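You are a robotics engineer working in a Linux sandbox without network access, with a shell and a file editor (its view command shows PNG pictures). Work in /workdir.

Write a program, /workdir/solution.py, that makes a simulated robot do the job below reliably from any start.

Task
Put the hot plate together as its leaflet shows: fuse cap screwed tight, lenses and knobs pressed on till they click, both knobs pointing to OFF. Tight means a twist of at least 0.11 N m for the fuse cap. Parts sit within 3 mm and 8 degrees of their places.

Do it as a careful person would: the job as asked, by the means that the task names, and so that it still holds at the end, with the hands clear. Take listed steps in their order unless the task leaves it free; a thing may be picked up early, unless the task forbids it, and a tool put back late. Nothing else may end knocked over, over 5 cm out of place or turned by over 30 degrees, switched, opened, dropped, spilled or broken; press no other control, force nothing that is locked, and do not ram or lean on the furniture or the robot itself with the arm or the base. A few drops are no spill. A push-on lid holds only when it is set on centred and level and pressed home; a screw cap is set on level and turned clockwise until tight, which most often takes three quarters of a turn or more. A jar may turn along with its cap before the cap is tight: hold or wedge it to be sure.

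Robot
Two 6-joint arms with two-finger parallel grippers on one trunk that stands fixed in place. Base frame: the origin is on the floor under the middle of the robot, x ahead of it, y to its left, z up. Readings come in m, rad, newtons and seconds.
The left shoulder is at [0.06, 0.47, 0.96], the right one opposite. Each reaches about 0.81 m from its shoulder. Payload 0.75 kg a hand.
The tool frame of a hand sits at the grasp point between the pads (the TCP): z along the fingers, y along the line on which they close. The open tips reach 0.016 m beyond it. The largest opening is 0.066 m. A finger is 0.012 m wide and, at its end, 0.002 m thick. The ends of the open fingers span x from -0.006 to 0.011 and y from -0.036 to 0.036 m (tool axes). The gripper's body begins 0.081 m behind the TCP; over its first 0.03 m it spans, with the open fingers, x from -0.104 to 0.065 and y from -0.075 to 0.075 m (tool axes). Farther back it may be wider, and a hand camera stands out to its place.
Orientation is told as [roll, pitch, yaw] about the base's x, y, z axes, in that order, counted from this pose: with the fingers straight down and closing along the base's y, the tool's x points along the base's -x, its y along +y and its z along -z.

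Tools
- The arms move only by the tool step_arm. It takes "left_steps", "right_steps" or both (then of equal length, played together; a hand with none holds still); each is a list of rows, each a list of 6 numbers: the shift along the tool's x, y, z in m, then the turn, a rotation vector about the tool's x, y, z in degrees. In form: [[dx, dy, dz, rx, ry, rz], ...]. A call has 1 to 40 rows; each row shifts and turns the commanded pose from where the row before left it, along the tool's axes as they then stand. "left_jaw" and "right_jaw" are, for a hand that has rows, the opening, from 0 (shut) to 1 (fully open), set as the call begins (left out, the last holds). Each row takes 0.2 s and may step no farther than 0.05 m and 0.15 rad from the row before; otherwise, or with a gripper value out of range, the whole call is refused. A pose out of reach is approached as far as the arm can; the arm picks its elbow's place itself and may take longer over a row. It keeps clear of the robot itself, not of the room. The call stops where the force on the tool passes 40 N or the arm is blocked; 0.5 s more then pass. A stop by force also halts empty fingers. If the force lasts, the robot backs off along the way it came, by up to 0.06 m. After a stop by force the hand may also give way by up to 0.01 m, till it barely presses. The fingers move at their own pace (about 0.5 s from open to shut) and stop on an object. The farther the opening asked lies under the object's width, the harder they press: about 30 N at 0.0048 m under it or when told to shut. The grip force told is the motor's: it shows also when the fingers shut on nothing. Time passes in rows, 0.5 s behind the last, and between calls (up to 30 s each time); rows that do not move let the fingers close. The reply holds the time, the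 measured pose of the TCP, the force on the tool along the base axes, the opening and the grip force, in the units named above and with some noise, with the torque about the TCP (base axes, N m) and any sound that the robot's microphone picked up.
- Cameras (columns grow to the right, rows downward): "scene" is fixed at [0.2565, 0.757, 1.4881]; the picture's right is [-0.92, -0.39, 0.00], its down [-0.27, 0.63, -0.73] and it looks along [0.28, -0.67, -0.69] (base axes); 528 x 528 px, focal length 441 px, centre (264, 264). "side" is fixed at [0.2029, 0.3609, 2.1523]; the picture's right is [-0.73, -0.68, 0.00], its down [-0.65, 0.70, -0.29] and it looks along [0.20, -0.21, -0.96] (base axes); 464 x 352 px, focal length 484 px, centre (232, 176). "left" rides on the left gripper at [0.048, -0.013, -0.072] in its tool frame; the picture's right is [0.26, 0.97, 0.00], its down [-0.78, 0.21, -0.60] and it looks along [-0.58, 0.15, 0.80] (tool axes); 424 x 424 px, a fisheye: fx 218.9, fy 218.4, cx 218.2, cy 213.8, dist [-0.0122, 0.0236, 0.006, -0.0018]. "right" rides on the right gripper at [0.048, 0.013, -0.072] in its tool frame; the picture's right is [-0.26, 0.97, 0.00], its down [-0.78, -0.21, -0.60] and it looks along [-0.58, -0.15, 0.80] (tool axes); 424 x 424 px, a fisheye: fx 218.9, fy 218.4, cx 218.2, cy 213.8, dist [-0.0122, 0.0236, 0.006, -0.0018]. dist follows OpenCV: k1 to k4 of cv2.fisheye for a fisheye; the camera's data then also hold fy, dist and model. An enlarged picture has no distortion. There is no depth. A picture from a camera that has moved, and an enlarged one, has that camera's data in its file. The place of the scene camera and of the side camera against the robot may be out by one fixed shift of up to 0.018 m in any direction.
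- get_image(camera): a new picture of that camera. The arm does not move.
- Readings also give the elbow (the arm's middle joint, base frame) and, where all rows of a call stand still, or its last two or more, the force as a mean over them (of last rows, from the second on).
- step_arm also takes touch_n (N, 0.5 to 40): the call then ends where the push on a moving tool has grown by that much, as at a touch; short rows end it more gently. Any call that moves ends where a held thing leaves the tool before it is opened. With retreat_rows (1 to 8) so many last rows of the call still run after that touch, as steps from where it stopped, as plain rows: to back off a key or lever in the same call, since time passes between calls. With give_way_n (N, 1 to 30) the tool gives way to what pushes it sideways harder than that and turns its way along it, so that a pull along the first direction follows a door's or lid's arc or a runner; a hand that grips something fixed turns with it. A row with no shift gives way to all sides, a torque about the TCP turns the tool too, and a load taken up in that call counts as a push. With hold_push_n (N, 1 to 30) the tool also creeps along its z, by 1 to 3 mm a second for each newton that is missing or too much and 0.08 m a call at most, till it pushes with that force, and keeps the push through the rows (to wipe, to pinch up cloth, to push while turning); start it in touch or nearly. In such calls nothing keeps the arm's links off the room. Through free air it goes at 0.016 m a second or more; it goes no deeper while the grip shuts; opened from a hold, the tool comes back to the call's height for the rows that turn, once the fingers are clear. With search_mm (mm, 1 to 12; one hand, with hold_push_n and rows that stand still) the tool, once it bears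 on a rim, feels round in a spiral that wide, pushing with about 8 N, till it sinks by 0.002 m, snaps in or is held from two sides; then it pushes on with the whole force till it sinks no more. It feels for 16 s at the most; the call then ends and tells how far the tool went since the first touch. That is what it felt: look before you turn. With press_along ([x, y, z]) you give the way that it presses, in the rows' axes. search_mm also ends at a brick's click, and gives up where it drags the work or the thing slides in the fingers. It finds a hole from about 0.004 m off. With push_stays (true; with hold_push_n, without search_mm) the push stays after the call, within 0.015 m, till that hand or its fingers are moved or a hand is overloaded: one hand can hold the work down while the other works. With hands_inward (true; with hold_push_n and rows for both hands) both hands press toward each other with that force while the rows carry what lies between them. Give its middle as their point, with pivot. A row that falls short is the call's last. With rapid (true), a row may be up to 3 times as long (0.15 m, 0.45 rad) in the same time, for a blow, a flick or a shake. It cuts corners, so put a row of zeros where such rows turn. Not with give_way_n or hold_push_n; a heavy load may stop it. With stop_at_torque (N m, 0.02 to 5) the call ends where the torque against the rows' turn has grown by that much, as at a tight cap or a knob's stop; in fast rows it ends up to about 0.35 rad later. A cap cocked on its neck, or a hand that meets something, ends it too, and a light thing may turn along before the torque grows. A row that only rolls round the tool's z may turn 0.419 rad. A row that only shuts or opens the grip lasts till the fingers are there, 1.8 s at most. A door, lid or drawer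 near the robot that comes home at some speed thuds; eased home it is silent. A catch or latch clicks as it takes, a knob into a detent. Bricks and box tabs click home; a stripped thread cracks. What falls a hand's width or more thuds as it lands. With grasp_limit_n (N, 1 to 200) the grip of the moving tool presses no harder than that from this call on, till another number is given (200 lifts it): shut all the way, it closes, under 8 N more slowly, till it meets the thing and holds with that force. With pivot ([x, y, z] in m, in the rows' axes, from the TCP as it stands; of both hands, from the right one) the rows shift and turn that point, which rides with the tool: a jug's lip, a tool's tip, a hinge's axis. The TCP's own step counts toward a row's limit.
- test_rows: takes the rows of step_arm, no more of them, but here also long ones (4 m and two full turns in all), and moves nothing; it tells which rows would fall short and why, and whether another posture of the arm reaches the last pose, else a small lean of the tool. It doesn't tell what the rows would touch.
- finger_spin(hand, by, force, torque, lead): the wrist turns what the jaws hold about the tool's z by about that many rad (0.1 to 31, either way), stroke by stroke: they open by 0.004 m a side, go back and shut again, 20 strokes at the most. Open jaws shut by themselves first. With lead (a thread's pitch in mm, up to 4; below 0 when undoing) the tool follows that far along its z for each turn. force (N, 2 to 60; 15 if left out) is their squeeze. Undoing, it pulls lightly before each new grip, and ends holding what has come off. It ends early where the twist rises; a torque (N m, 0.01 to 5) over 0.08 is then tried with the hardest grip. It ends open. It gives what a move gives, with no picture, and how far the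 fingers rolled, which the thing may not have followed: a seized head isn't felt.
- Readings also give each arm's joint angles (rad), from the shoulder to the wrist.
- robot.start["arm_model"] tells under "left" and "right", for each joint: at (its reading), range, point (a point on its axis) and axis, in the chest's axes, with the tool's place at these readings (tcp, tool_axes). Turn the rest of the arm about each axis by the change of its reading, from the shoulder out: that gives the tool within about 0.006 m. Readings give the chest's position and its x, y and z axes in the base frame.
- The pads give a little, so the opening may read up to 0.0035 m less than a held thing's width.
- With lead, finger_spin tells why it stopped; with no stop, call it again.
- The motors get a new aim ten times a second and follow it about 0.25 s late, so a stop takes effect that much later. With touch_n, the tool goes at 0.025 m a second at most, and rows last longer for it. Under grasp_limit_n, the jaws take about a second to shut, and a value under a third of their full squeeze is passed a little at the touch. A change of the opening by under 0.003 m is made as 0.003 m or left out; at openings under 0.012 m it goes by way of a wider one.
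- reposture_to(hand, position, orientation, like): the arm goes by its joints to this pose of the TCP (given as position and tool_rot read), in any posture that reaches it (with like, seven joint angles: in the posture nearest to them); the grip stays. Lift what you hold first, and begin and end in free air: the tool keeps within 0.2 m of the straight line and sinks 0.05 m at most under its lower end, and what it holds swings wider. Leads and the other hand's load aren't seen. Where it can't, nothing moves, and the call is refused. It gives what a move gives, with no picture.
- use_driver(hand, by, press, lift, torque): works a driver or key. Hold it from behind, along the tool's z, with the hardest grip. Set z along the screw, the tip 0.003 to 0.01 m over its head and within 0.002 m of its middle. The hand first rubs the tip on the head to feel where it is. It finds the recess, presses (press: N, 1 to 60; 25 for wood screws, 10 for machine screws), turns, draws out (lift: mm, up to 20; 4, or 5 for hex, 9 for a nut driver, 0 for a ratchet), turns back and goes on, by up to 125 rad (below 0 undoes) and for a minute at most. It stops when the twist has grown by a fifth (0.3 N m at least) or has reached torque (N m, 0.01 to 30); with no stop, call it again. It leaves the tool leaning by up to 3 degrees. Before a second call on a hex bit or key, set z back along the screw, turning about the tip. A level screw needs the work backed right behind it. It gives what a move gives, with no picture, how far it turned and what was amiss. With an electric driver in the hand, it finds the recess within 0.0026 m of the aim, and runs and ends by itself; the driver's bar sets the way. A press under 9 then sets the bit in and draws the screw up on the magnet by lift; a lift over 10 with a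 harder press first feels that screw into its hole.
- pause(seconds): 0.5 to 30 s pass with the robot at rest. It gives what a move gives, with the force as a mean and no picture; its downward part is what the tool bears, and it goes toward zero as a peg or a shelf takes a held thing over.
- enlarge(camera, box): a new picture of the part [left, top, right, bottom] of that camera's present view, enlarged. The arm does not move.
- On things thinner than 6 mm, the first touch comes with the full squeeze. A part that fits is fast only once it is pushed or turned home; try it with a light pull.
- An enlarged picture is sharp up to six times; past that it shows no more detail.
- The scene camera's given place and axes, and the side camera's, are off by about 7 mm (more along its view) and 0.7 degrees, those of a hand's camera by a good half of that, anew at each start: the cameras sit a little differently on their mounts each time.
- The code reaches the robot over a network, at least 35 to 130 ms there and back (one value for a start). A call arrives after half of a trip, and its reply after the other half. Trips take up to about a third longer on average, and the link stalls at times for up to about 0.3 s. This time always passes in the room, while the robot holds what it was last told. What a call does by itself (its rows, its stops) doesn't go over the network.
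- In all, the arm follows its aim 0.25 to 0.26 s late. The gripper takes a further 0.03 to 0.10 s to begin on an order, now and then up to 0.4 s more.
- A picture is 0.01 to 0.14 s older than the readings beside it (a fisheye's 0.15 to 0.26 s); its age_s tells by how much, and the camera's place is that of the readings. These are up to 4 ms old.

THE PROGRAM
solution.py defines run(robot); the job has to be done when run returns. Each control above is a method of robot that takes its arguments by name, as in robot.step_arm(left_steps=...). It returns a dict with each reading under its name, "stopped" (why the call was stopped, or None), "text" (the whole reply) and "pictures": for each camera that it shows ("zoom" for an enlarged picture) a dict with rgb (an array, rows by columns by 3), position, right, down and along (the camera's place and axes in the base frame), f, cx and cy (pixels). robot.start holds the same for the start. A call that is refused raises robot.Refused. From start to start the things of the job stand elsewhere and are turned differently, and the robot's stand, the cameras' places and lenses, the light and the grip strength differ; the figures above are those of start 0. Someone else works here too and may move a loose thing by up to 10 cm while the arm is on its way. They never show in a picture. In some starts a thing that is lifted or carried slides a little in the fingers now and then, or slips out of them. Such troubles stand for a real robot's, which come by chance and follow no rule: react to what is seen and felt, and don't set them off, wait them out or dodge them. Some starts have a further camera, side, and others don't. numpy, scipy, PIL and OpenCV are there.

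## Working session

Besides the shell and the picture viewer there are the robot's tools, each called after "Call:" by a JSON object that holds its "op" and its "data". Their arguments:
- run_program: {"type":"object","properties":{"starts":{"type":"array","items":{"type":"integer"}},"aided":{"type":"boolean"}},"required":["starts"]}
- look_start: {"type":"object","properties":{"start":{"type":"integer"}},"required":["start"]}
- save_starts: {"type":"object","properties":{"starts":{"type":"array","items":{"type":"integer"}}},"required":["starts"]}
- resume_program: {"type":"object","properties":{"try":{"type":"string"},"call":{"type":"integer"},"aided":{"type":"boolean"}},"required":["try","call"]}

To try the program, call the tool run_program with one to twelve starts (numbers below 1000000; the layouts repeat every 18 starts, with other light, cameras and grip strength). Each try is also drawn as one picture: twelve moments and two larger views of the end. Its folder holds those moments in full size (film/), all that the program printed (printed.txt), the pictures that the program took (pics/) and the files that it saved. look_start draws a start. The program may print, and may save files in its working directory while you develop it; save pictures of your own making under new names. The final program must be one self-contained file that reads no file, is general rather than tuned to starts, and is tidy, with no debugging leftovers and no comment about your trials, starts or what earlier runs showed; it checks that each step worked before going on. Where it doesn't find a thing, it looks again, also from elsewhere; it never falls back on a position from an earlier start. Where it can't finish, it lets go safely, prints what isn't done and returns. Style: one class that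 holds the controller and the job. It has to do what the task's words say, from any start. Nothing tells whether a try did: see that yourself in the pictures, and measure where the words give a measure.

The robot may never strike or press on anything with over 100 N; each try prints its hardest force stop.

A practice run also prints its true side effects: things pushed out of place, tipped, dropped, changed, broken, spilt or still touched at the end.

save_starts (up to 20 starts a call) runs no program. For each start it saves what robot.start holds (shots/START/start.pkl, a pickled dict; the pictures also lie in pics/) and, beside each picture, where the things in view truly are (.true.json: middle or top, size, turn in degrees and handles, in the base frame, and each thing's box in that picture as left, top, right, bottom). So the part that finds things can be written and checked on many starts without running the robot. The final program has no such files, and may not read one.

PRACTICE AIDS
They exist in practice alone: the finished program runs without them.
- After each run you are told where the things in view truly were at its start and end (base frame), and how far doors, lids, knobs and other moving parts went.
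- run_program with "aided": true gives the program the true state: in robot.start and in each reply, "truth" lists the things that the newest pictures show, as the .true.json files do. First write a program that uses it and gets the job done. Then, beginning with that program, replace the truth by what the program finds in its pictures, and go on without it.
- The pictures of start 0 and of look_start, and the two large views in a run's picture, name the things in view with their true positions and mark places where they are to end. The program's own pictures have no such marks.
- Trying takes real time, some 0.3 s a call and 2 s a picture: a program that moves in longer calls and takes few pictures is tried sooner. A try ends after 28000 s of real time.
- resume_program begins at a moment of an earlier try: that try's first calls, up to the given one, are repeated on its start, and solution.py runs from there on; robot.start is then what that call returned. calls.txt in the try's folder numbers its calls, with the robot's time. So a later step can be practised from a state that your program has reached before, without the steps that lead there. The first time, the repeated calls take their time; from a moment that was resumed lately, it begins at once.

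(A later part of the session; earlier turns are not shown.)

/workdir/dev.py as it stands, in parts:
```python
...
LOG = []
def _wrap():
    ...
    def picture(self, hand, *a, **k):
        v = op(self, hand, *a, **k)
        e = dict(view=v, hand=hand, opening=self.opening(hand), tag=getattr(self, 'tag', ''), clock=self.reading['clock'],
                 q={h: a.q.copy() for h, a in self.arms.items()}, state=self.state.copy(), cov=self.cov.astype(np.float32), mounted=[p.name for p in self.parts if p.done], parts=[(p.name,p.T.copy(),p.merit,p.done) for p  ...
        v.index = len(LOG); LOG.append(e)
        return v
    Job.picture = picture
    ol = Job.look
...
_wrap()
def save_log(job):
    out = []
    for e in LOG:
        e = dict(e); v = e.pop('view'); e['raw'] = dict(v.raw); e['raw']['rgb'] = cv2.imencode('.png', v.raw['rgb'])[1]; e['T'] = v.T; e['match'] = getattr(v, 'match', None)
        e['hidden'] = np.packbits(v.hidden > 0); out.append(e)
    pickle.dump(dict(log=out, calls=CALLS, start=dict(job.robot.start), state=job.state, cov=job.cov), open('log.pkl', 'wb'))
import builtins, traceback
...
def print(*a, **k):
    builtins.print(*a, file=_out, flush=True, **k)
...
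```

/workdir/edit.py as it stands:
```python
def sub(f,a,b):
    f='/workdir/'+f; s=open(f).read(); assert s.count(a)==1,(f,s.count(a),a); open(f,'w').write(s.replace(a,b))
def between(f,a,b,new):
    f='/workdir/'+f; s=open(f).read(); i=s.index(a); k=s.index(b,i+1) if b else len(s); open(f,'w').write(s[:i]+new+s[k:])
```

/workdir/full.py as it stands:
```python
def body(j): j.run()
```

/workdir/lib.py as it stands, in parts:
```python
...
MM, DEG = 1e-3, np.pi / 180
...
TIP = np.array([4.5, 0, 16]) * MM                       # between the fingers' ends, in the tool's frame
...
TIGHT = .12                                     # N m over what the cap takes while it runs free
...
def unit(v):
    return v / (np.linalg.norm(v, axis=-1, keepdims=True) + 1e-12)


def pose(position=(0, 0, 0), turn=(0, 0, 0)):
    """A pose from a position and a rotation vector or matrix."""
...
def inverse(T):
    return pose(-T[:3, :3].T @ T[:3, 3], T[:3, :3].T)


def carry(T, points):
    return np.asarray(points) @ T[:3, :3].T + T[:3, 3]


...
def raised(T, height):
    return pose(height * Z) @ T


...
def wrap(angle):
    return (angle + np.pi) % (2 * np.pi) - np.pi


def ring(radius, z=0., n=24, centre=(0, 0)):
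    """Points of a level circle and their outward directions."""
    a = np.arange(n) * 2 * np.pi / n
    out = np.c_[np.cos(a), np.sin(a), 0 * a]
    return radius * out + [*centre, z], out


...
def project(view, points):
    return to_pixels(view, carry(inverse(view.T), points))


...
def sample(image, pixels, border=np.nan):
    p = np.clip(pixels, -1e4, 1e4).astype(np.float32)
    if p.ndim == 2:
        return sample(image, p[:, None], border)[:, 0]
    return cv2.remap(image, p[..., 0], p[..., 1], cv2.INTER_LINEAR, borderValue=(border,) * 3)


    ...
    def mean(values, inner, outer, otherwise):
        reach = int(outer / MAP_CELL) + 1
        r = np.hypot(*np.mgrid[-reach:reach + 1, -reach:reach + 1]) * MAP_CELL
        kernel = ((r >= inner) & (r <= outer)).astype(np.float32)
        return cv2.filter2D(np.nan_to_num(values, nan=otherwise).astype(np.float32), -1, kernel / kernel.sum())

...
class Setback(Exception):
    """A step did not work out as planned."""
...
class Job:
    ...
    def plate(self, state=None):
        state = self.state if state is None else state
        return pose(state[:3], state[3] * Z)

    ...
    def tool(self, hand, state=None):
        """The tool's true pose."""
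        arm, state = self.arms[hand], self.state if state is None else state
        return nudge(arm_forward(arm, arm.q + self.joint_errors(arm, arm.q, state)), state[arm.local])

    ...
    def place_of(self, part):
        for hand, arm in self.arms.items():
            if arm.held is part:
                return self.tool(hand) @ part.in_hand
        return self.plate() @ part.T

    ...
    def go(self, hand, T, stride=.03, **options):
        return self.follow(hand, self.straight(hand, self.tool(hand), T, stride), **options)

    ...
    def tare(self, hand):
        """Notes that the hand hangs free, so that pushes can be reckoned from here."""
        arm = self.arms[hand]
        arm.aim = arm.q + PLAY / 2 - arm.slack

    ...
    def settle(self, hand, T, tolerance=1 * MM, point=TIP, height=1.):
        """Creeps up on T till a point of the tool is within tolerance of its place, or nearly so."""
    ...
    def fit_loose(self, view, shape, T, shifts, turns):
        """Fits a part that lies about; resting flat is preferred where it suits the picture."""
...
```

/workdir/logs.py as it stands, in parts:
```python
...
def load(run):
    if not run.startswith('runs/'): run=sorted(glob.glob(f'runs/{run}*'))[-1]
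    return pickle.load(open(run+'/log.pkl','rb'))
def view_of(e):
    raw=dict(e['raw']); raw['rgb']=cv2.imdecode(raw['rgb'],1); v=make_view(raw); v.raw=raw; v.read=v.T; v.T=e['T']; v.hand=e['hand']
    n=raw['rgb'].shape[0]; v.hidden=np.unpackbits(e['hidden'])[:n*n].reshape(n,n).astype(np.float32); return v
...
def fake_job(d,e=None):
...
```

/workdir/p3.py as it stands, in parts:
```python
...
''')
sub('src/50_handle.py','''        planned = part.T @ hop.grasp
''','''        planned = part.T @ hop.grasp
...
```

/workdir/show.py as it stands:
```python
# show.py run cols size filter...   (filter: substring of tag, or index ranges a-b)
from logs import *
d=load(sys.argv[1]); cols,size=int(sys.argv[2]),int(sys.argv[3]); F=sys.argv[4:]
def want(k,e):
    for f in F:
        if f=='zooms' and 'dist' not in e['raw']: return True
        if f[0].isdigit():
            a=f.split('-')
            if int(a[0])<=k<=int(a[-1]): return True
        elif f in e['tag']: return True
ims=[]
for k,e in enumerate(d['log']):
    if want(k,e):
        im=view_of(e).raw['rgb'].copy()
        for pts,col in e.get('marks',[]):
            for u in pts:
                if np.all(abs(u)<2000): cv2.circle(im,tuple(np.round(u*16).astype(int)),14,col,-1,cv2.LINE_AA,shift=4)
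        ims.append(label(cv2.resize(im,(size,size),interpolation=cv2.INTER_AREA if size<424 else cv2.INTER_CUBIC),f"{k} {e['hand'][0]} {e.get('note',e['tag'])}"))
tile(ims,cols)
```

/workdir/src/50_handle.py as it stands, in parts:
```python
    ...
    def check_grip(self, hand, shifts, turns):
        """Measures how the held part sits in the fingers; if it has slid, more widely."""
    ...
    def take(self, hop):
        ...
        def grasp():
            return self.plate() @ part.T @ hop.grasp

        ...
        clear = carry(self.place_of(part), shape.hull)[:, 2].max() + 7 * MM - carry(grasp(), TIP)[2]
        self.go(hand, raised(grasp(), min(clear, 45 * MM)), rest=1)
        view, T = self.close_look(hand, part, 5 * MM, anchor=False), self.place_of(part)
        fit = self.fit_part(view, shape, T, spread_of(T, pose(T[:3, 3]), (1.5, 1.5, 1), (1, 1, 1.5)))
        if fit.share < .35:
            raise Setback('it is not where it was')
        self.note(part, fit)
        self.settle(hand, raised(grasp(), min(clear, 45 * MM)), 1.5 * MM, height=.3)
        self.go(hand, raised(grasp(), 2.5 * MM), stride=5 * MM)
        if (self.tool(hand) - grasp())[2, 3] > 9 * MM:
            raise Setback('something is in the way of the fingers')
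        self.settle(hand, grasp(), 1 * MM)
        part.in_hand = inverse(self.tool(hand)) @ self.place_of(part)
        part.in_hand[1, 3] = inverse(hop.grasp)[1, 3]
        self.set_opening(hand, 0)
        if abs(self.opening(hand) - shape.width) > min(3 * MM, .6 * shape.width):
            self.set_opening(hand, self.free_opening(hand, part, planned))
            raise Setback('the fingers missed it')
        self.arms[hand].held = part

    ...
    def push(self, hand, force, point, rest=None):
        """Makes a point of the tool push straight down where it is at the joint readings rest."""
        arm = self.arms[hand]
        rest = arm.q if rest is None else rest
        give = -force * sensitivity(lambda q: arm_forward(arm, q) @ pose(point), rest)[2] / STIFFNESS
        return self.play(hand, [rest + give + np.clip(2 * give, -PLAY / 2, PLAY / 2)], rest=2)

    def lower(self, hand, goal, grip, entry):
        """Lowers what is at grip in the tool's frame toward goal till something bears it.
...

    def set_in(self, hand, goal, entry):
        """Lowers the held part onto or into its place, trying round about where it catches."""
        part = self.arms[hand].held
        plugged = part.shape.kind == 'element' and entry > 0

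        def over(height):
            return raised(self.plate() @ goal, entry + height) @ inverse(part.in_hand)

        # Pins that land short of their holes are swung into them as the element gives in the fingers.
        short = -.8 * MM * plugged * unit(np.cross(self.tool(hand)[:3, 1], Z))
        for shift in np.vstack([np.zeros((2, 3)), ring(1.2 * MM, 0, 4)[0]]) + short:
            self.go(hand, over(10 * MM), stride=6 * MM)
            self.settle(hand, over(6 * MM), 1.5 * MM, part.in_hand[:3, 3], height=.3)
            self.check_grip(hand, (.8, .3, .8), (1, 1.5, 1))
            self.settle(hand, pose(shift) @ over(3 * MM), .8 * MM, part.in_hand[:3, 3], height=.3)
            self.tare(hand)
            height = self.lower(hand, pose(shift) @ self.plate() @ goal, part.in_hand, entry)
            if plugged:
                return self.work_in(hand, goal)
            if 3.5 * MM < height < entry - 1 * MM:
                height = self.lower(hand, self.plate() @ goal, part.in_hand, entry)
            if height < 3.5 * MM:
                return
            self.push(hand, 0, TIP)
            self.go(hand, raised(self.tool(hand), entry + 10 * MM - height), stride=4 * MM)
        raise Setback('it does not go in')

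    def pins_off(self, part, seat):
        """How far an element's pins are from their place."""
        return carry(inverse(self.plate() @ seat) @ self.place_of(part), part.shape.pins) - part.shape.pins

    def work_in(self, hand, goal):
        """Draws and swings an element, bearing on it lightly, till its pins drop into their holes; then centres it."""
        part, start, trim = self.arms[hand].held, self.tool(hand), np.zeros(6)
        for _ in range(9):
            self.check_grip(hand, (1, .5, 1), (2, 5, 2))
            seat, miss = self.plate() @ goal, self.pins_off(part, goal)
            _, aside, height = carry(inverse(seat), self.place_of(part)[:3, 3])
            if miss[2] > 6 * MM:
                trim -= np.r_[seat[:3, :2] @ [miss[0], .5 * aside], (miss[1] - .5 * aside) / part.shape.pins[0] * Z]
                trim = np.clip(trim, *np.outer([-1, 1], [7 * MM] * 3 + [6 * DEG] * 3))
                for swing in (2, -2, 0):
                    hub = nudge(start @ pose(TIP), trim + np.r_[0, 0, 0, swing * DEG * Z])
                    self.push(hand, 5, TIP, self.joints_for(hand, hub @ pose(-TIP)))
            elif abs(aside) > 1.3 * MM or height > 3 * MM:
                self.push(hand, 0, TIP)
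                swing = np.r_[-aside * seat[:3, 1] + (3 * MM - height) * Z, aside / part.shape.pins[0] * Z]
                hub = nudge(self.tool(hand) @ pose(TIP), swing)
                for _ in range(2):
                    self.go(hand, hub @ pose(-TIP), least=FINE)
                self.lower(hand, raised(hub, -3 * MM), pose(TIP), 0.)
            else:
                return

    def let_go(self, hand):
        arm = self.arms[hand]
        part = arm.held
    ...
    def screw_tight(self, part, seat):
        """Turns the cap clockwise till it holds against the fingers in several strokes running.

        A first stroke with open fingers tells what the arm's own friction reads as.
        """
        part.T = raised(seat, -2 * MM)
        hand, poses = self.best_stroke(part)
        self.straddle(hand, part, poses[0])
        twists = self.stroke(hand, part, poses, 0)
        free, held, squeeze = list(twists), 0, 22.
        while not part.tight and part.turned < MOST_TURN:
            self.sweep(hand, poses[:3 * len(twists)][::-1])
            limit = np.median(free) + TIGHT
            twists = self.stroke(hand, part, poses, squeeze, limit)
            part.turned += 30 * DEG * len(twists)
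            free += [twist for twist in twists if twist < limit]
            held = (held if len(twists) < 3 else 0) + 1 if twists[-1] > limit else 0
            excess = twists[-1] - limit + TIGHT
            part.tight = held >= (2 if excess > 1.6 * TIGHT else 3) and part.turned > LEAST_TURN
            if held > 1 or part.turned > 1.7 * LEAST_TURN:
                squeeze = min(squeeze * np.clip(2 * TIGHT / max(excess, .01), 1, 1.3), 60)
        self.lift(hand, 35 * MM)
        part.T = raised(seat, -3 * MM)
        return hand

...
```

```bash
cd /workdir && python3 - <<'EOF'
from edit import *
sub('src/50_handle.py',"""        self.go(hand, raised(grasp(), 2.5 * MM), stride=5 * MM)
        if (self.tool(hand) - grasp())[2, 3] > 9 * MM:
            raise Setback('something is in the way of the fingers')
        self.settle(hand, grasp(), 1 * MM)
""","""        for _ in range(2):
            self.go(hand, raised(grasp(), 2.5 * MM), stride=5 * MM)
            if (self.tool(hand) - grasp())[2, 3] < 8 * MM:
                break
        else:
            raise Setback('something is in the way of the fingers')
        self.settle(hand, grasp(), 1 * MM, height=.7)
""")
between('src/50_handle.py',"    def set_in(","    def pins_off(",'''    def set_in(self, hand, goal, entry):
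        """Lowers the held part onto or into its place, trying round about where it catches."""
        part = self.arms[hand].held
        plugged, capping = (entry > 0 and part.shape.kind == kind for kind in ('element', 'cap'))
        lip = 4 * MM if capping else entry  # the cap has room round the fuse, and fits closely only on the holder

        def over(height):
            return raised(self.plate() @ goal, height) @ inverse(part.in_hand)

        # Pins that land short of their holes are swung into them as the element gives in the fingers.
        short = -.8 * MM * plugged * unit(np.cross(self.tool(hand)[:3, 1], Z))
        for shift in np.vstack([np.zeros((2, 3)), ring(1.2 * MM, 0, 4)[0]]) + short:
            self.go(hand, over(entry + 10 * MM), stride=6 * MM)
            self.settle(hand, over(entry + 6 * MM), 1.5 * MM, part.in_hand[:3, 3], height=.3)
            self.check_grip(hand, (.8, .3, .8), (1, 1.5, 1))
            if capping:
                self.go(hand, over(lip + 6 * MM), stride=3 * MM)
            self.settle(hand, pose(shift) @ over(lip + 3 * MM), .8 * MM, part.in_hand[:3, 3], height=.3)
            self.tare(hand)
            height = self.lower(hand, pose(shift) @ self.plate() @ goal, part.in_hand, lip)
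            if plugged:
                return self.work_in(hand, goal)
            if 3.5 * MM < height < lip - 1 * MM:
                height = self.lower(hand, self.plate() @ goal, part.in_hand, lip)
            aside = np.linalg.norm((self.place_of(part) - self.plate() @ goal)[:2, 3])
            if height + capping * (aside - 1.3 * MM) < 3.5 * MM:
                return
            self.push(hand, 0, TIP)
            self.go(hand, raised(self.tool(hand), entry + 10 * MM - height), stride=4 * MM)
        raise Setback('it does not go in')

''')
sub('src/50_handle.py',"(2 if excess > 1.6 * TIGHT else 3)","(2 if excess > 2 * TIGHT else 3)")
sub('src/50_handle.py',"np.clip(2 * TIGHT / max(excess, .01), 1, 1.3)","np.clip(2.3 * TIGHT / max(excess, .01), 1, 1.35)")
EOF
./build.sh full.py; cat > t35.py <<'EOF'
from logs import *
import glob
for run in sorted(glob.glob('runs/02[578]_*')):
    try: d=load(run)
    except Exception: continue
    row=[]
    for k,e in enumerate(d['log']):
        for f in e.get('fits',[]):
            if f['name']=='fuse cap' and 'dist' not in e['raw'] and not f['held'] and e.get('note','').startswith('fuse cap'):
                T=inverse(f['plate'])@f['T']; j=fake_job(d,e); s=j.shapes['fuse cap']; m=carry(T,s.middle)
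                if abs(T[2,2])<.9 or m[0]<-.235 or m[2]>-.03 or len(row)>2: continue
                v=view_of(e); mid=carry(f['T'],s.middle)
                up,dn=[j.fit_loose(v,s,pose(mid)@pose(turn=a*X)@pose(-s.middle),4,(8,8,12)).merit for a in (0,np.pi)]
                row.append(f'#{k} {up-dn:+.2f}')
    print(run[5:],*row)
EOF
python3 t35.py
```

```text
025_start50 #30 +0.22 #72 +0.21 #73 +0.22
025_start53 #35 +0.18 #79 +0.07 #80 +0.25
025_start56 #4 +0.43 #79 +0.19 #80 +0.26
025_start57 #5 +0.17 #68 +0.20 #70 +0.19
025_start65 #5 +0.09 #83 +0.18 #85 +0.20
027_start30 #13 +0.31 #69 +0.19 #70 +0.22
027_start46 #4 +0.18 #76 +0.21 #77 +0.18
027_start53 #33 -0.02 #77 +0.22 #79 +0.20
027_start58 #4 +0.11 #58 +0.14 #59 +0.20
028_start72 #34 +0.20 #76 +0.12 #77 +0.11
028_start74 #4 +0.26 #73 +0.24 #74 +0.15
028_start75 #5 +0.19 #70 +0.14 #71 +0.17
028_start77 #4 -0.07 #9 +0.19 #16 -0.14
028_start79 #4 +0.20 #64 +0.17 #65 +0.20
028_start83 #5 +0.09 #69 +0.17 #70 +0.17
028_start87 #4 +0.12 #72 +0.24 #73 +0.17
```

Call:
{"op": "run_program", "data": {"starts": [91,96,98,103,104,106,107,99]}}

```text
start 91: the program ran to its end; ended at 891 s after 616 calls; force stops 0; side effects: none; picture: runs/029_start91/film.png
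truly, at the start (base frame, m): large chrome bowl middle [0.38, 0.32, 0.768], turned -90.0 degrees; large heating element middle [0.558, 0.32, 0.77], turned -90.0 degrees; small chrome bowl middle [0.354, -0.351, 0.768], turned 162.0 degrees; small heating element middle [0.551, -0.302, 0.77], turned 178.0 degrees; cartridge fuse middle [0.327, 0.025, 0.776], turned -90.0 degrees; control knob middle [0.284, 0.205, 0.759], turned 26.0 degrees; control knob middle [0.331, -0.227, 0.763], turned -146.0 degrees; red lamp lens middle [0.339, -0.088, 0.76], turned 131.0 degrees; red lamp lens middle [0.344, -0.004, 0.76], turned -115.0 degrees; green lamp lens middle [0.285, -0.09, 0.748], turned 101.0 degrees; fuse cap middle [0.313, 0.09, 0.764], turned 52.0 degrees; hot plate middle [0.512, 0.005, 0.788], turned -90.0 degrees; hot plate parts board middle [0.475, 0.005, 0.755], turned -90.0 degrees
truly, at the end (base frame, m): large chrome bowl middle [0.522, 0.102, 0.806], turned -130.0 degrees; large heating element middle [0.539, 0.102, 0.814], turned -91.0 degrees; small chrome bowl middle [0.523, -0.098, 0.806], turned -148.0 degrees; small heating element middle [0.539, -0.1, 0.814], turned -90.0 degrees; control knob middle [0.411, 0.102, 0.823], turned -88.0 degrees; control knob middle [0.41, -0.098, 0.823], turned -96.0 degrees; red lamp lens middle [0.41, -0.162, 0.82], turned 173.0 degrees; red lamp lens middle [0.411, 0.166, 0.82], turned 4.0 degrees; green lamp lens middle [0.411, -0.03, 0.82], turned 149.0 degrees; fuse cap middle [0.411, 0.028, 0.824], turned -25.0 degrees; folded teal t-shirt middle [0.485, 0.535, 0.771], turned -89.0 degrees; bamboo tray middle [0.45, -0.57, 0.755], turned -90.0 degrees; folded teal t-shirt middle [0.495, 0.539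, 0.75], turned -91.0 degrees; scouring salt tub middle [0.655, -0.45, 0.773], turned -90.0 degrees; palm brush middle [0.655, -0.52, 0.771], turned -90.0 degrees; pan wax tin middle [0.655, -0.595, 0.758], turned -90.0 degrees

start 96: the program ran to its end; ended at 938 s after 654 calls; force stops 0; side effects: none; picture: runs/029_start96/film.png
truly, at the start (base frame, m): large chrome bowl middle [0.48, 0.37, 0.768], turned -90.0 degrees; large heating element middle [0.658, 0.37, 0.77], turned -90.0 degrees; small chrome bowl middle [0.48, -0.26, 0.768], turned -90.0 degrees; small heating element middle [0.658, -0.26, 0.77], turned -90.0 degrees; cartridge fuse middle [0.427, 0.075, 0.776], turned -90.0 degrees; control knob middle [0.429, 0.25, 0.763], turned -65.0 degrees; control knob middle [0.429, -0.14, 0.763], turned -130.0 degrees; red lamp lens middle [0.397, -0.087, 0.76], turned 147.0 degrees; red lamp lens middle [0.401, 0.035, 0.76], turned 114.0 degrees; green lamp lens middle [0.598, -0.174, 0.76], turned 177.0 degrees; fuse cap middle [0.42, -0.017, 0.764], turned 75.0 degrees; hot plate middle [0.612, 0.055, 0.788], turned -90.0 degrees; hot plate parts board middle [0.575, 0.055, 0.755], turned -90.0 degrees
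truly, at the end (base frame, m): large chrome bowl middle [0.621, 0.153, 0.806], turned -61.0 degrees; large heating element middle [0.639, 0.153, 0.814], turned -91.0 degrees; small chrome bowl middle [0.62, -0.048, 0.806], turned -180.0 degrees; small heating element middle [0.636, -0.048, 0.814], turned -91.0 degrees; control knob middle [0.51, 0.153, 0.823], turned -88.0 degrees; control knob middle [0.508, -0.047, 0.823], turned -93.0 degrees; red lamp lens middle [0.507, -0.111, 0.82], turned 137.0 degrees; red lamp lens middle [0.51, 0.217, 0.82], turned 68.0 degrees; green lamp lens middle [0.508, 0.021, 0.82], turned -177.0 degrees; fuse cap middle [0.509, 0.079, 0.825], turned 58.0 degrees; bamboo tray middle [0.55, -0.52, 0.755], turned -90.0 degrees; folded teal t-shirt middle [0.585, 0.585, 0.771], turned -89.0 degrees; folded teal t-shirt middle [0.595, 0.589, 0.75], turned -91.0 degrees

start 98: the program ran to its end; ended at 982 s after 623 calls; force stops 0; side effects: none; picture: runs/029_start98/film.png
truly, at the start (base frame, m): large chrome bowl middle [0.38, 0.27, 0.768], turned -90.0 degrees; large heating element middle [0.558, 0.27, 0.77], turned -90.0 degrees; small chrome bowl middle [0.38, -0.36, 0.768], turned -90.0 degrees; small heating element middle [0.558, -0.36, 0.77], turned -90.0 degrees; cartridge fuse middle [0.327, -0.025, 0.776], turned -90.0 degrees; control knob middle [0.32, 0.139, 0.763], turned 176.0 degrees; control knob middle [0.297, -0.24, 0.763], turned -20.0 degrees; red lamp lens middle [0.337, -0.076, 0.76], turned 64.0 degrees; red lamp lens middle [0.333, 0.046, 0.76], turned -132.0 degrees; green lamp lens middle [0.345, -0.187, 0.76], turned 49.0 degrees; fuse cap middle [0.326, -0.124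, 0.764], turned -79.0 degrees; hot plate middle [0.512, -0.045, 0.788], turned -90.0 degrees; hot plate parts board middle [0.475, -0.045, 0.755], turned -90.0 degrees
truly, at the end (base frame, m): large chrome bowl middle [0.52, 0.05, 0.806], turned -140.0 degrees; large heating element middle [0.538, 0.051, 0.814], turned -90.0 degrees; small chrome bowl middle [0.522, -0.151, 0.806], turned -109.0 degrees; small heating element middle [0.54, -0.15, 0.814], turned -89.0 degrees; control knob middle [0.408, 0.049, 0.823], turned -85.0 degrees; control knob middle [0.41, -0.151, 0.823], turned -90.0 degrees; red lamp lens middle [0.411, -0.215, 0.82], turned 83.0 degrees; red lamp lens middle [0.408, 0.113, 0.82], turned 179.0 degrees; green lamp lens middle [0.41, -0.083, 0.82], turned 97.0 degrees; fuse cap middle [0.409, -0.025, 0.825], turned -73.0 degrees; folded teal t-shirt middle [0.485, 0.485, 0.771], turned -89.0 degrees; folded teal t-shirt middle [0.495, 0.489, 0.75], turned -91.0 degrees; bamboo tray middle [0.45, -0.62, 0.755], turned -90.0 degrees; scouring salt tub middle [0.655, -0.5, 0.773], turned -90.0 degrees; palm brush middle [0.655, -0.57, 0.771], turned -90.0 degrees

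start 103: the program did not end by itself; ended at 741 s after 513 calls; force stops 0; side effects: none; picture: runs/029_start103/film.png
truly, at the start (base frame, m): large chrome bowl middle [0.38, 0.32, 0.768], turned -90.0 degrees; large heating element middle [0.558, 0.32, 0.77], turned -90.0 degrees; small chrome bowl middle [0.38, -0.31, 0.768], turned -90.0 degrees; small heating element middle [0.558, -0.31, 0.77], turned -90.0 degrees; cartridge fuse middle [0.327, 0.025, 0.776], turned -90.0 degrees; control knob middle [0.329, 0.2, 0.763], turned -65.0 degrees; control knob middle [0.302, -0.049, 0.763], turned 141.0 degrees; red lamp lens middle [0.341, 0.124, 0.76], turned -92.0 degrees; red lamp lens middle [0.349, -0.129, 0.76], turned -40.0 degrees; green lamp lens middle [0.391, -0.222, 0.76], turned 101.0 degrees; fuse cap middle [0.549, -0.226, 0.764], turned 73.0 degrees; hot plate middle [0.512, 0.005, 0.788], turned -90.0 degrees; hot plate parts board middle [0.475, 0.005, 0.755], turned -90.0 degrees
truly, at the end (base frame, m): large chrome bowl middle [0.523, 0.101, 0.806], turned -100.0 degrees; large heating element middle [0.541, 0.101, 0.814], turned -90.0 degrees; small chrome bowl middle [0.523, -0.099, 0.806], turned -50.0 degrees; small heating element middle [0.541, -0.099, 0.814], turned -90.0 degrees; control knob middle [0.411, 0.101, 0.823], turned -88.0 degrees; control knob middle [0.302, -0.049, 0.763], turned 141.0 degrees; red lamp lens middle [0.411, 0.165, 0.82], turned -133.0 degrees; red lamp lens middle [0.411, -0.163, 0.82], turned -3.0 degrees; green lamp lens middle [0.411, -0.031, 0.82], turned 82.0 degrees; fuse cap middle [0.411, 0.027, 0.824], turned -27.0 degrees; hot plate middle [0.512, 0.005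, 0.788], turned -90.0 degrees; hot plate parts board middle [0.475, 0.005, 0.755], turned -90.0 degrees; bamboo tray middle [0.45, -0.57, 0.755], turned -90.0 degrees; hot plate leaflet middle [0.788, 0.216, 0.873], turned -85.0 degrees; scouring salt tub middle [0.655, -0.45, 0.773], turned -90.0 degrees; palm brush middle [0.655, -0.52, 0.771], turned -90.0 degrees

start 104: the program ran to its end; ended at 1010 s after 652 calls; force stops 0; side effects: none; picture: runs/029_start104/film.png
truly, at the start (base frame, m): large chrome bowl middle [0.43, 0.32, 0.768], turned -90.0 degrees; large heating element middle [0.608, 0.32, 0.77], turned -90.0 degrees; small chrome bowl middle [0.425, -0.33, 0.768], turned -179.0 degrees; small heating element middle [0.62, -0.295, 0.77], turned -177.0 degrees; cartridge fuse middle [0.377, 0.025, 0.776], turned -90.0 degrees; control knob middle [0.391, 0.2, 0.763], turned -11.0 degrees; control knob middle [0.363, -0.214, 0.763], turned 4.0 degrees; red lamp lens middle [0.389, -0.006, 0.76], turned -151.0 degrees; red lamp lens middle [0.324, -0.117, 0.748], turned -28.0 degrees; green lamp lens middle [0.328, -0.325, 0.748], turned 162.0 degrees; fuse cap middle [0.396, -0.151, 0.764], turned -105.0 degrees; hot plate middle [0.562, 0.005, 0.788], turned -90.0 degrees; hot plate parts board middle [0.525, 0.005, 0.755], turned -90.0 degrees; bamboo tray middle [0.5, -0.57, 0.755], turned -90.0 degrees; scouring salt tub middle [0.705, -0.45, 0.773], turned -90.0 degrees; palm brush middle [0.705, -0.52, 0.771], turned -90.0 degrees
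truly, at the end (base frame, m): large chrome bowl middle [0.571, 0.103, 0.806], turned -51.0 degrees; large heating element middle [0.588, 0.102, 0.814], turned -91.0 degrees; small chrome bowl middle [0.569, -0.097, 0.806], turned -109.0 degrees; small heating element middle [0.586, -0.098, 0.814], turned -91.0 degrees; control knob middle [0.46, 0.105, 0.823], turned -88.0 degrees; control knob middle [0.457, -0.095, 0.823], turned -92.0 degrees; red lamp lens middle [0.461, 0.169, 0.82], turned -174.0 degrees; red lamp lens middle [0.456, -0.159, 0.82], turned 142.0 degrees; green lamp lens middle [0.458, -0.027, 0.82], turned -159.0 degrees; fuse cap middle [0.459, 0.031, 0.824], turned -167.0 degrees; folded teal t-shirt middle [0.535, 0.535, 0.771], turned -89.0 degrees; bamboo tray middle [0.5, -0.57, 0.755], turned -90.0 degrees; folded teal t-shirt middle [0.545, 0.539, 0.75], turned -91.0 degrees; scouring salt tub middle [0.705, -0.45, 0.773], turned -90.0 degrees

start 106: the program ran to its end; ended at 934 s after 614 calls; force stops 0; side effects: none; picture: runs/029_start106/film.png
truly, at the start (base frame, m): large chrome bowl middle [0.36, 0.317, 0.768], turned -178.0 degrees; large heating element middle [0.558, 0.32, 0.77], turned -90.0 degrees; small chrome bowl middle [0.352, -0.302, 0.768], turned 87.0 degrees; small heating element middle [0.558, -0.31, 0.77], turned -90.0 degrees; cartridge fuse middle [0.327, 0.025, 0.776], turned -90.0 degrees; control knob middle [0.299, 0.198, 0.763], turned -51.0 degrees; control knob middle [0.299, -0.188, 0.763], turned 170.0 degrees; red lamp lens middle [0.301, 0.064, 0.76], turned -76.0 degrees; red lamp lens middle [0.337, 0.053, 0.76], turned 110.0 degrees; green lamp lens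 middle [0.276, 0.017, 0.748], turned 14.0 degrees; fuse cap middle [0.327, -0.045, 0.764], turned -90.0 degrees; hot plate middle [0.512, 0.005, 0.788], turned -90.0 degrees; hot plate parts board middle [0.475, 0.005, 0.755], turned -90.0 degrees
truly, at the end (base frame, m): large chrome bowl middle [0.523, 0.101, 0.806], turned 161.0 degrees; large heating element middle [0.539, 0.101, 0.814], turned -89.0 degrees; small chrome bowl middle [0.523, -0.1, 0.806], turned 127.0 degrees; small heating element middle [0.54, -0.101, 0.814], turned -89.0 degrees; control knob middle [0.411, 0.101, 0.823], turned -86.0 degrees; control knob middle [0.411, -0.099, 0.823], turned -94.0 degrees; red lamp lens middle [0.411, 0.165, 0.82], turned -54.0 degrees; red lamp lens middle [0.411, -0.163, 0.82], turned 131.0 degrees; green lamp lens middle [0.411, -0.031, 0.82], turned 46.0 degrees; fuse cap middle [0.411, 0.027, 0.824], turned -178.0 degrees; folded teal t-shirt middle [0.485, 0.535, 0.771], turned -89.0 degrees; bamboo tray middle [0.45, -0.57, 0.755], turned -90.0 degrees; folded teal t-shirt middle [0.495, 0.539, 0.75], turned -91.0 degrees; scouring salt tub middle [0.655, -0.45, 0.773], turned -90.0 degrees; palm brush middle [0.655, -0.52, 0.771], turned -90.0 degrees; pan wax tin middle [0.655, -0.595, 0.758], turned -90.0 degrees

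start 107: the program ran to its end; ended at 977 s after 640 calls; force stops 0; side effects: none; picture: runs/029_start107/film.png
truly, at the start (base frame, m): large chrome bowl middle [0.38, 0.27, 0.768], turned -90.0 degrees; large heating element middle [0.558, 0.27, 0.77], turned -90.0 degrees; small chrome bowl middle [0.38, -0.36, 0.768], turned -90.0 degrees; small heating element middle [0.55, -0.375, 0.77], turned 117.0 degrees; cartridge fuse middle [0.327, -0.025, 0.776], turned -90.0 degrees; control knob middle [0.329, 0.15, 0.763], turned -65.0 degrees; control knob middle [0.311, -0.245, 0.763], turned 127.0 degrees; red lamp lens middle [0.286, -0.014, 0.748], turned 0.0 degrees; red lamp lens middle [0.3, 0.019, 0.76], turned 167.0 degrees; green lamp lens middle [0.297, -0.05, 0.76], turned 57.0 degrees; fuse cap middle [0.302, -0.189, 0.764], turned 76.0 degrees; hot plate middle [0.512, -0.045, 0.788], turned -90.0 degrees; hot plate parts board middle [0.475, -0.045, 0.755], turned -90.0 degrees; scouring salt tub middle [0.655, -0.5, 0.773], turned -90.0 degrees; bamboo tray middle [0.45, -0.62, 0.755], turned -90.0 degrees; yellow towel middle [0.767, -0.221, 0.766], its own corners [[0.714, -0.111, 0.778], [0.736, -0.174, 0.745], [0.72, -0.301, 0.768], [0.876, -0.196, 0.778]], 22% lying open
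truly, at the end (base frame, m): large chrome bowl middle [0.525, 0.051, 0.806], turned -58.0 degrees; large heating element middle [0.541, 0.051, 0.814], turned -89.0 degrees; small chrome bowl middle [0.523, -0.148, 0.806], turned -80.0 degrees; small heating element middle [0.541, -0.148, 0.814], turned -91.0 degrees; control knob middle [0.411, 0.052, 0.823], turned -87.0 degrees; control knob middle [0.411, -0.148, 0.823], turned -93.0 degrees; red lamp lens middle [0.411, -0.212, 0.82], turned -48.0 degrees; red lamp lens middle [0.411, 0.116, 0.82], turned -173.0 degrees; green lamp lens middle [0.411, -0.08, 0.82], turned 41.0 degrees; fuse cap middle [0.411, -0.022, 0.824], turned -10.0 degrees; folded teal t-shirt middle [0.485, 0.485, 0.771], turned -89.0 degrees; folded teal t-shirt middle [0.495, 0.489, 0.75], turned -91.0 degrees; bamboo tray middle [0.45, -0.62, 0.755], turned -90.0 degrees; scouring salt tub middle [0.655, -0.5, 0.773], turned -90.0 degrees; palm brush middle [0.655, -0.57, 0.771], turned -90.0 degrees

start 99: the program ran to its end; ended at 826 s after 581 calls; force stops 0; side effects: none; picture: runs/029_start99/film.png
truly, at the start (base frame, m): large chrome bowl middle [0.38, 0.37, 0.768], turned -90.0 degrees; large heating element middle [0.558, 0.37, 0.77], turned -90.0 degrees; small chrome bowl middle [0.379, -0.282, 0.768], turned 120.0 degrees; small heating element middle [0.558, -0.26, 0.77], turned -90.0 degrees; cartridge fuse middle [0.327, 0.075, 0.776], turned -90.0 degrees; control knob middle [0.304, 0.155, 0.763], turned -80.0 degrees; control knob middle [0.307, -0.126, 0.763], turned 87.0 degrees; red lamp lens middle [0.3, 0.099, 0.76], turned -77.0 degrees; red lamp lens middle [0.351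, 0.15, 0.76], turned 171.0 degrees; green lamp lens middle [0.327, -0.07, 0.76], turned -90.0 degrees; fuse cap middle [0.343, 0.019, 0.764], turned 32.0 degrees; hot plate middle [0.512, 0.055, 0.788], turned -90.0 degrees; hot plate parts board middle [0.475, 0.055, 0.755], turned -90.0 degrees
truly, at the end (base frame, m): large chrome bowl middle [0.523, 0.152, 0.806], turned -121.0 degrees; large heating element middle [0.54, 0.151, 0.814], turned -90.0 degrees; small chrome bowl middle [0.522, -0.049, 0.806], turned 70.0 degrees; small heating element middle [0.539, -0.049, 0.814], turned -91.0 degrees; control knob middle [0.411, 0.151, 0.823], turned -87.0 degrees; control knob middle [0.411, -0.049, 0.823], turned -90.0 degrees; red lamp lens middle [0.411, -0.113, 0.82], turned -129.0 degrees; red lamp lens middle [0.411, 0.215, 0.82], turned 131.0 degrees; green lamp lens middle [0.411, 0.019, 0.82], turned -81.0 degrees; fuse cap middle [0.411, 0.077, 0.824], turned -88.0 degrees; bamboo tray middle [0.45, -0.52, 0.755], turned -90.0 degrees; folded teal t-shirt middle [0.485, 0.585, 0.771], turned -89.0 degrees; palm brush middle [0.655, -0.47, 0.771], turned -90.0 degrees; scouring salt tub middle [0.655, -0.4, 0.773], turned -90.0 degrees; pan wax tin middle [0.655, -0.545, 0.758], turned -90.0 degrees; flax oil bottle middle [0.655, -0.62, 0.779], turned -90.0 degrees
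```

```bash
cd /workdir; ls -la runs/029_start103 | head -20; cat runs/029_start103/printed.txt | tail -20; tail -12 runs/029_start103/out.txt | cut -c1-200; tail -4 runs/029_start103/calls.txt | cut -c1-400; free -m; df -h /workdir /tmp | cat; du -sh runs; dmesg 2>/dev/null | tail -5
```

```text
total 1296
drwxr-xr-x  4 agent agent    4096 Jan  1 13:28 .
drwxr-xr-x 71 agent agent    4096 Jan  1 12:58 ..
-rw-r--r--  1 agent agent   10661 Jan  1  1970 calls.txt
drwxr-xr-x  2 agent agent    4096 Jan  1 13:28 film
-rw-r--r--  1 agent agent 1172999 Jan  1  1970 film.png
-rw-r--r--  1 agent agent    5465 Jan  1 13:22 out.txt
drwxr-xr-x  2 agent agent   12288 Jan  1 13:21 pics
-rw-r--r--  1 agent agent       0 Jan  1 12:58 printed.txt
-rw-r--r--  1 agent agent  105253 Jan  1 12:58 solution.py
  grip #112 s0.83 -0.0 -0.0 -0.0 -0.0 -0.0 0.0
  lowered 0.8 0.8 1.4 F 11.4
  pressed True n 5 drift [-0.3 -0.7 -1.7] F 21.1 ['snap']
  seat #114 s0.97 -0.1 0.0 0.5 -0.2 0.0 40.1 ['snap']
===== knob t 685 call 362
  hop left cost 0.0 final tilt 0 > 0
    best #116 knob True s0.71 m2.94 [-182.  195.  -60.] tilt 0 -0.7 1.0 -1.2
  taken #117 s0.75 26.3 25.6
  grip #119 s0.68 0.6 -0.6 0.4 -0.8 -0.4 -2.1
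  grip #121 s0.67 0.5 0.1 0.2 -0.1 -0.0 -0.3
  lowered 1.1 0.3 1.4 F 8.5
  pressed True n 4 drift [-0.1  0.3 -1.4] F 18.8 ['snap']
510 723.1 s step_arm
511 723.9 s step_arm
512 725.0 s step_arm
513 740.5 s step_arm
               total        used        free      shared  buff/cache   available
Mem:            3984         354        3587          13         274        3630
Swap:              0           0           0
Filesystem      Size  Used Avail Use% Mounted on
/dev/vda        252G  5.4G   76G   7% /
/dev/vda        252G  5.4G   76G   7% /
3.9G	runs
```

View /workdir/runs/029_start103/film.png

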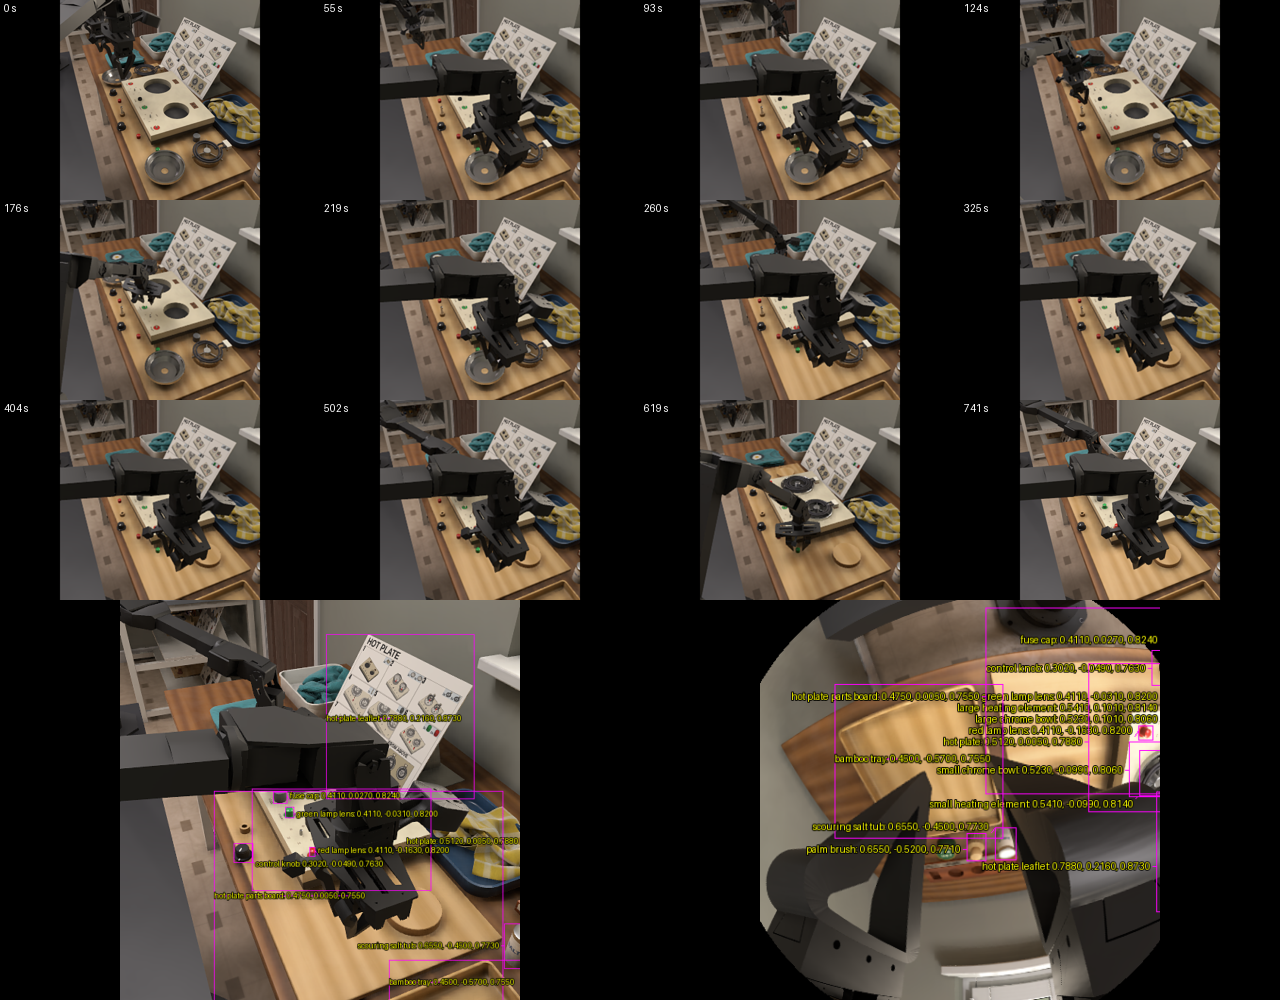

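```bash
cd /workdir; python3 - <<'EOF'
from edit import *
sub('dev.py',"        v.index = len(LOG); LOG.append(e)\n","        v.index = len(LOG); LOG.append(e)\n        if len(LOG) > 12: pack(LOG[-12])\n")
between('dev.py',"def save_log(job):","    pickle.dump(",'''def pack(e):
    if 'view' in e:
        v = e.pop('view'); e['raw'] = dict(v.raw); e['raw']['rgb'] = cv2.imencode('.png', v.raw['rgb'])[1]; e['T'] = v.T; e['match'] = getattr(v, 'match', None)
        e['hidden'] = np.packbits(v.hidden > 0)
def save_log(job):
    import resource
    for e in LOG: pack(e)
    out = LOG; print('peak MB', resource.getrusage(resource.RUSAGE_SELF).ru_maxrss // 1024, 'cpu', round(time.process_time()))
''')
EOF
rm -rf runs/00* runs/01*/pics runs/02[0-4]*/pics runs/02[5-8]*/pics
cat > t36.py <<'EOF'
from logs import *
import glob,re,lib
def ang(view,T,h,r0=5,r1=10.6):
    angle = np.arange(360) * DEG; r = np.arange(r0, r1, .5)[:, None, None] * MM
    pixels = project(view, carry(T, r * np.c_[np.cos(angle), np.sin(angle), 0 * angle] + h * MM * Z))
    light = sample(np.where(view.hidden > 0, np.nan, view.rgb.mean(2)).astype(np.float32), pixels)
    ridge = np.nan_to_num(light - np.maximum(np.roll(light, 18, 1), np.roll(light, -18, 1))).mean(0)
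    near = ridge.argmax() + np.arange(-14, 15); weight = np.maximum(ridge[near % 360] - ridge.max() / 2, 0)
    return wrap(weight @ near / weight.sum() * DEG)/DEG
rows=[]
for run in sorted(glob.glob('runs/02[578]_*')):
    try: d=load(run)
    except Exception: continue
    t=open(run+'/out.txt').read()
    if 'put together' not in t: continue
    true={np.sign(float(y)):float(w) for y,w in re.findall(r'TRUE knob \[ *\S+ +(\S+) .*yaw (\S+)',t)}
    for b in t.split('===== knob')[1:]:
        k=int(re.findall(r'seat #(\d+)',b)[-1]); e=d['log'][k]; f=e['fits'][0]; v=view_of(e)
        T=inverse(f['plate'])@f['T']; side=np.sign(T[1,3]); yaw=np.arctan2(T[1,0],T[0,0])/DEG
        eye=carry(inverse(f['T']),v.T[:3,3])-22*MM*Z
        rows.append([side,true[side],yaw,eye[1]/eye[2],eye[0]/eye[2],*[yaw+ang(v,f['T'],h) for h in (22,22.2,22.4,22.6)],yaw+ang(v,f['T'],22,4,7),yaw+ang(v,f['T'],22,8,11),T[2,3]*1e3])
rows=np.array(rows); print(rows.round(1)); E=rows[:,5:11]-rows[:,1:2]; print('rms',np.sqrt((E**2).mean(0)),'signed',(E*rows[:,:1]).mean(0))
EOF
python3 t36.py; grep -h -A9 "===== knob" runs/029_start91/out.txt | tail -9; python3 show.py 029_start91 4 380 $(grep -h "seat #" runs/029_start91/out.txt | tail -2 | sed 's/.*#\([0-9]*\).*/\1/' | awk '{print $1-2"-"$1}')
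```

```text
[[ 1.   3.   1.3  0.4 -0.3  1.3  1.9  2.6  3.2  0.6  1.8  0.4]
 [-1.  -1.  -1.4  0.  -0.4 -1.4 -1.4 -1.3 -1.3 -1.7 -1.2  1.1]
 [ 1.   4.   1.5  0.4 -0.1  1.5  2.2  2.8  3.6  0.2  2.5  0.5]
 [-1.  -4.  -1.6 -0.2 -0.4 -1.6 -1.9 -2.3 -2.8 -0.7 -2.   0.8]
 [ 1.   3.   2.1  0.4  0.1  2.2  2.7  3.3  3.9  1.8  2.3  0.1]
 [-1.  -1.  -0.6 -0.1 -0.2 -0.5 -0.7 -0.8 -1.  -0.4 -0.6  0.5]
 [ 1.   4.   3.1  0.4 -0.4  3.2  3.7  4.4  5.   2.9  3.3  0.1]
 [-1.  -2.  -2.1 -0.2 -0.4 -2.1 -2.6 -2.9 -3.3 -2.  -2.1  0.6]
 [ 1.   2.   1.8 -0.  -0.3  1.9  1.8  1.8  1.8  1.9  1.8  0.1]
 [-1.  -2.  -1.5 -0.4 -0.  -1.5 -2.1 -2.9 -3.4 -1.3 -1.7  0.4]
 [ 1.   2.  -0.2  0.3 -0.4 -0.2  0.4  1.   1.5 -0.8  0.2  0.5]
 [-1.  -2.  -2.  -0.5 -0.  -2.  -2.7 -3.6 -4.3 -1.8 -2.1  0.5]
 [ 1.   0.   0.2  0.3 -0.4  0.1  0.6  1.   1.5 -0.   0.2  0.1]
 [-1.  -5.  -3.2 -0.3 -0.3 -3.2 -3.7 -4.2 -4.6 -2.6 -3.8  1. ]
 [ 1.   2.   2.7  0.2 -0.4  2.7  3.   3.3  3.6  2.8  2.6  0.4]
 [-1.  -2.  -0.8 -0.5 -0.5 -0.9 -1.6 -2.4 -3.3 -0.3 -1.1  0.7]
 [ 1.   2.   0.8  0.5 -0.7  0.9  1.7  2.6  3.5  0.3  1.1  0.4]
 [-1.   2.   0.2  0.4 -0.8  0.3  0.9  1.6  2.2 -0.1  0.4 -0.1]
 [ 1.   1.  -1.8  0.4 -0.1 -1.9 -1.1 -0.3  0.5 -2.7 -1.  -0.1]
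 [-1.  -2.  -1.4 -0.2 -0.4 -1.4 -1.7 -2.1 -2.5 -0.9 -1.6  0.3]
 [ 1.  -2.  -3.1  0.2 -0.4 -3.1 -2.8 -2.5 -2.2 -3.4 -2.9  0. ]
 [-1.  -3.  -2.  -0.1 -0.4 -2.1 -2.3 -2.4 -2.5 -1.6 -2.3  0.2]
 [ 1.   2.   1.9  0.2 -0.4  1.9  2.3  2.7  3.1  1.8  2.   0.3]
 [-1.  -1.  -0.8 -0.2 -0.4 -0.8 -1.2 -1.6 -2.  -0.6 -0.9  0.4]
 [ 1.  -4.  -2.8 -0.2 -0.4 -2.9 -3.2 -3.6 -4.  -2.4 -3.1  0.1]
 [-1.   0.   0.  -0.  -0.3 -0.  -0.1 -0.1 -0.2  0.1 -0.  -0. ]
 [ 1.   1.  -0.7  0.4 -0.5 -0.6  0.   0.7  1.3 -1.  -0.3  0.2]
 [-1.  -1.  -1.2 -0.2 -0.4 -1.2 -1.6 -2.  -2.5 -1.  -1.3  0.9]]
rms [1.267 0.942 0.805 0.986 1.747 0.962] signed [-0.659 -0.281  0.097  0.485 -0.967 -0.468]
  hop right cost 0.1 final tilt 0 > 0
    best #132 knob True s0.81 m3.09 [-180. -233.  -60.] tilt 0 0.7 -0.3 0.3
  taken #133 s0.72 26.7 33.3
  grip #135 s0.75 -0.4 0.2 0.2 1.6 -0.9 3.9
  grip #137 s0.80 0.2 0.1 0.1 0.0 -0.1 0.6
  lowered 0.5 0.0 2.0 F 5.6
  pressed True n 6 drift [ 0.  -0.3 -1.5] F 21.8 ['snap']
  seat #139 s0.74 -0.0 0.0 0.5 0.9 -0.6 -3.4 ['snap']
The hot plate is put together.
```

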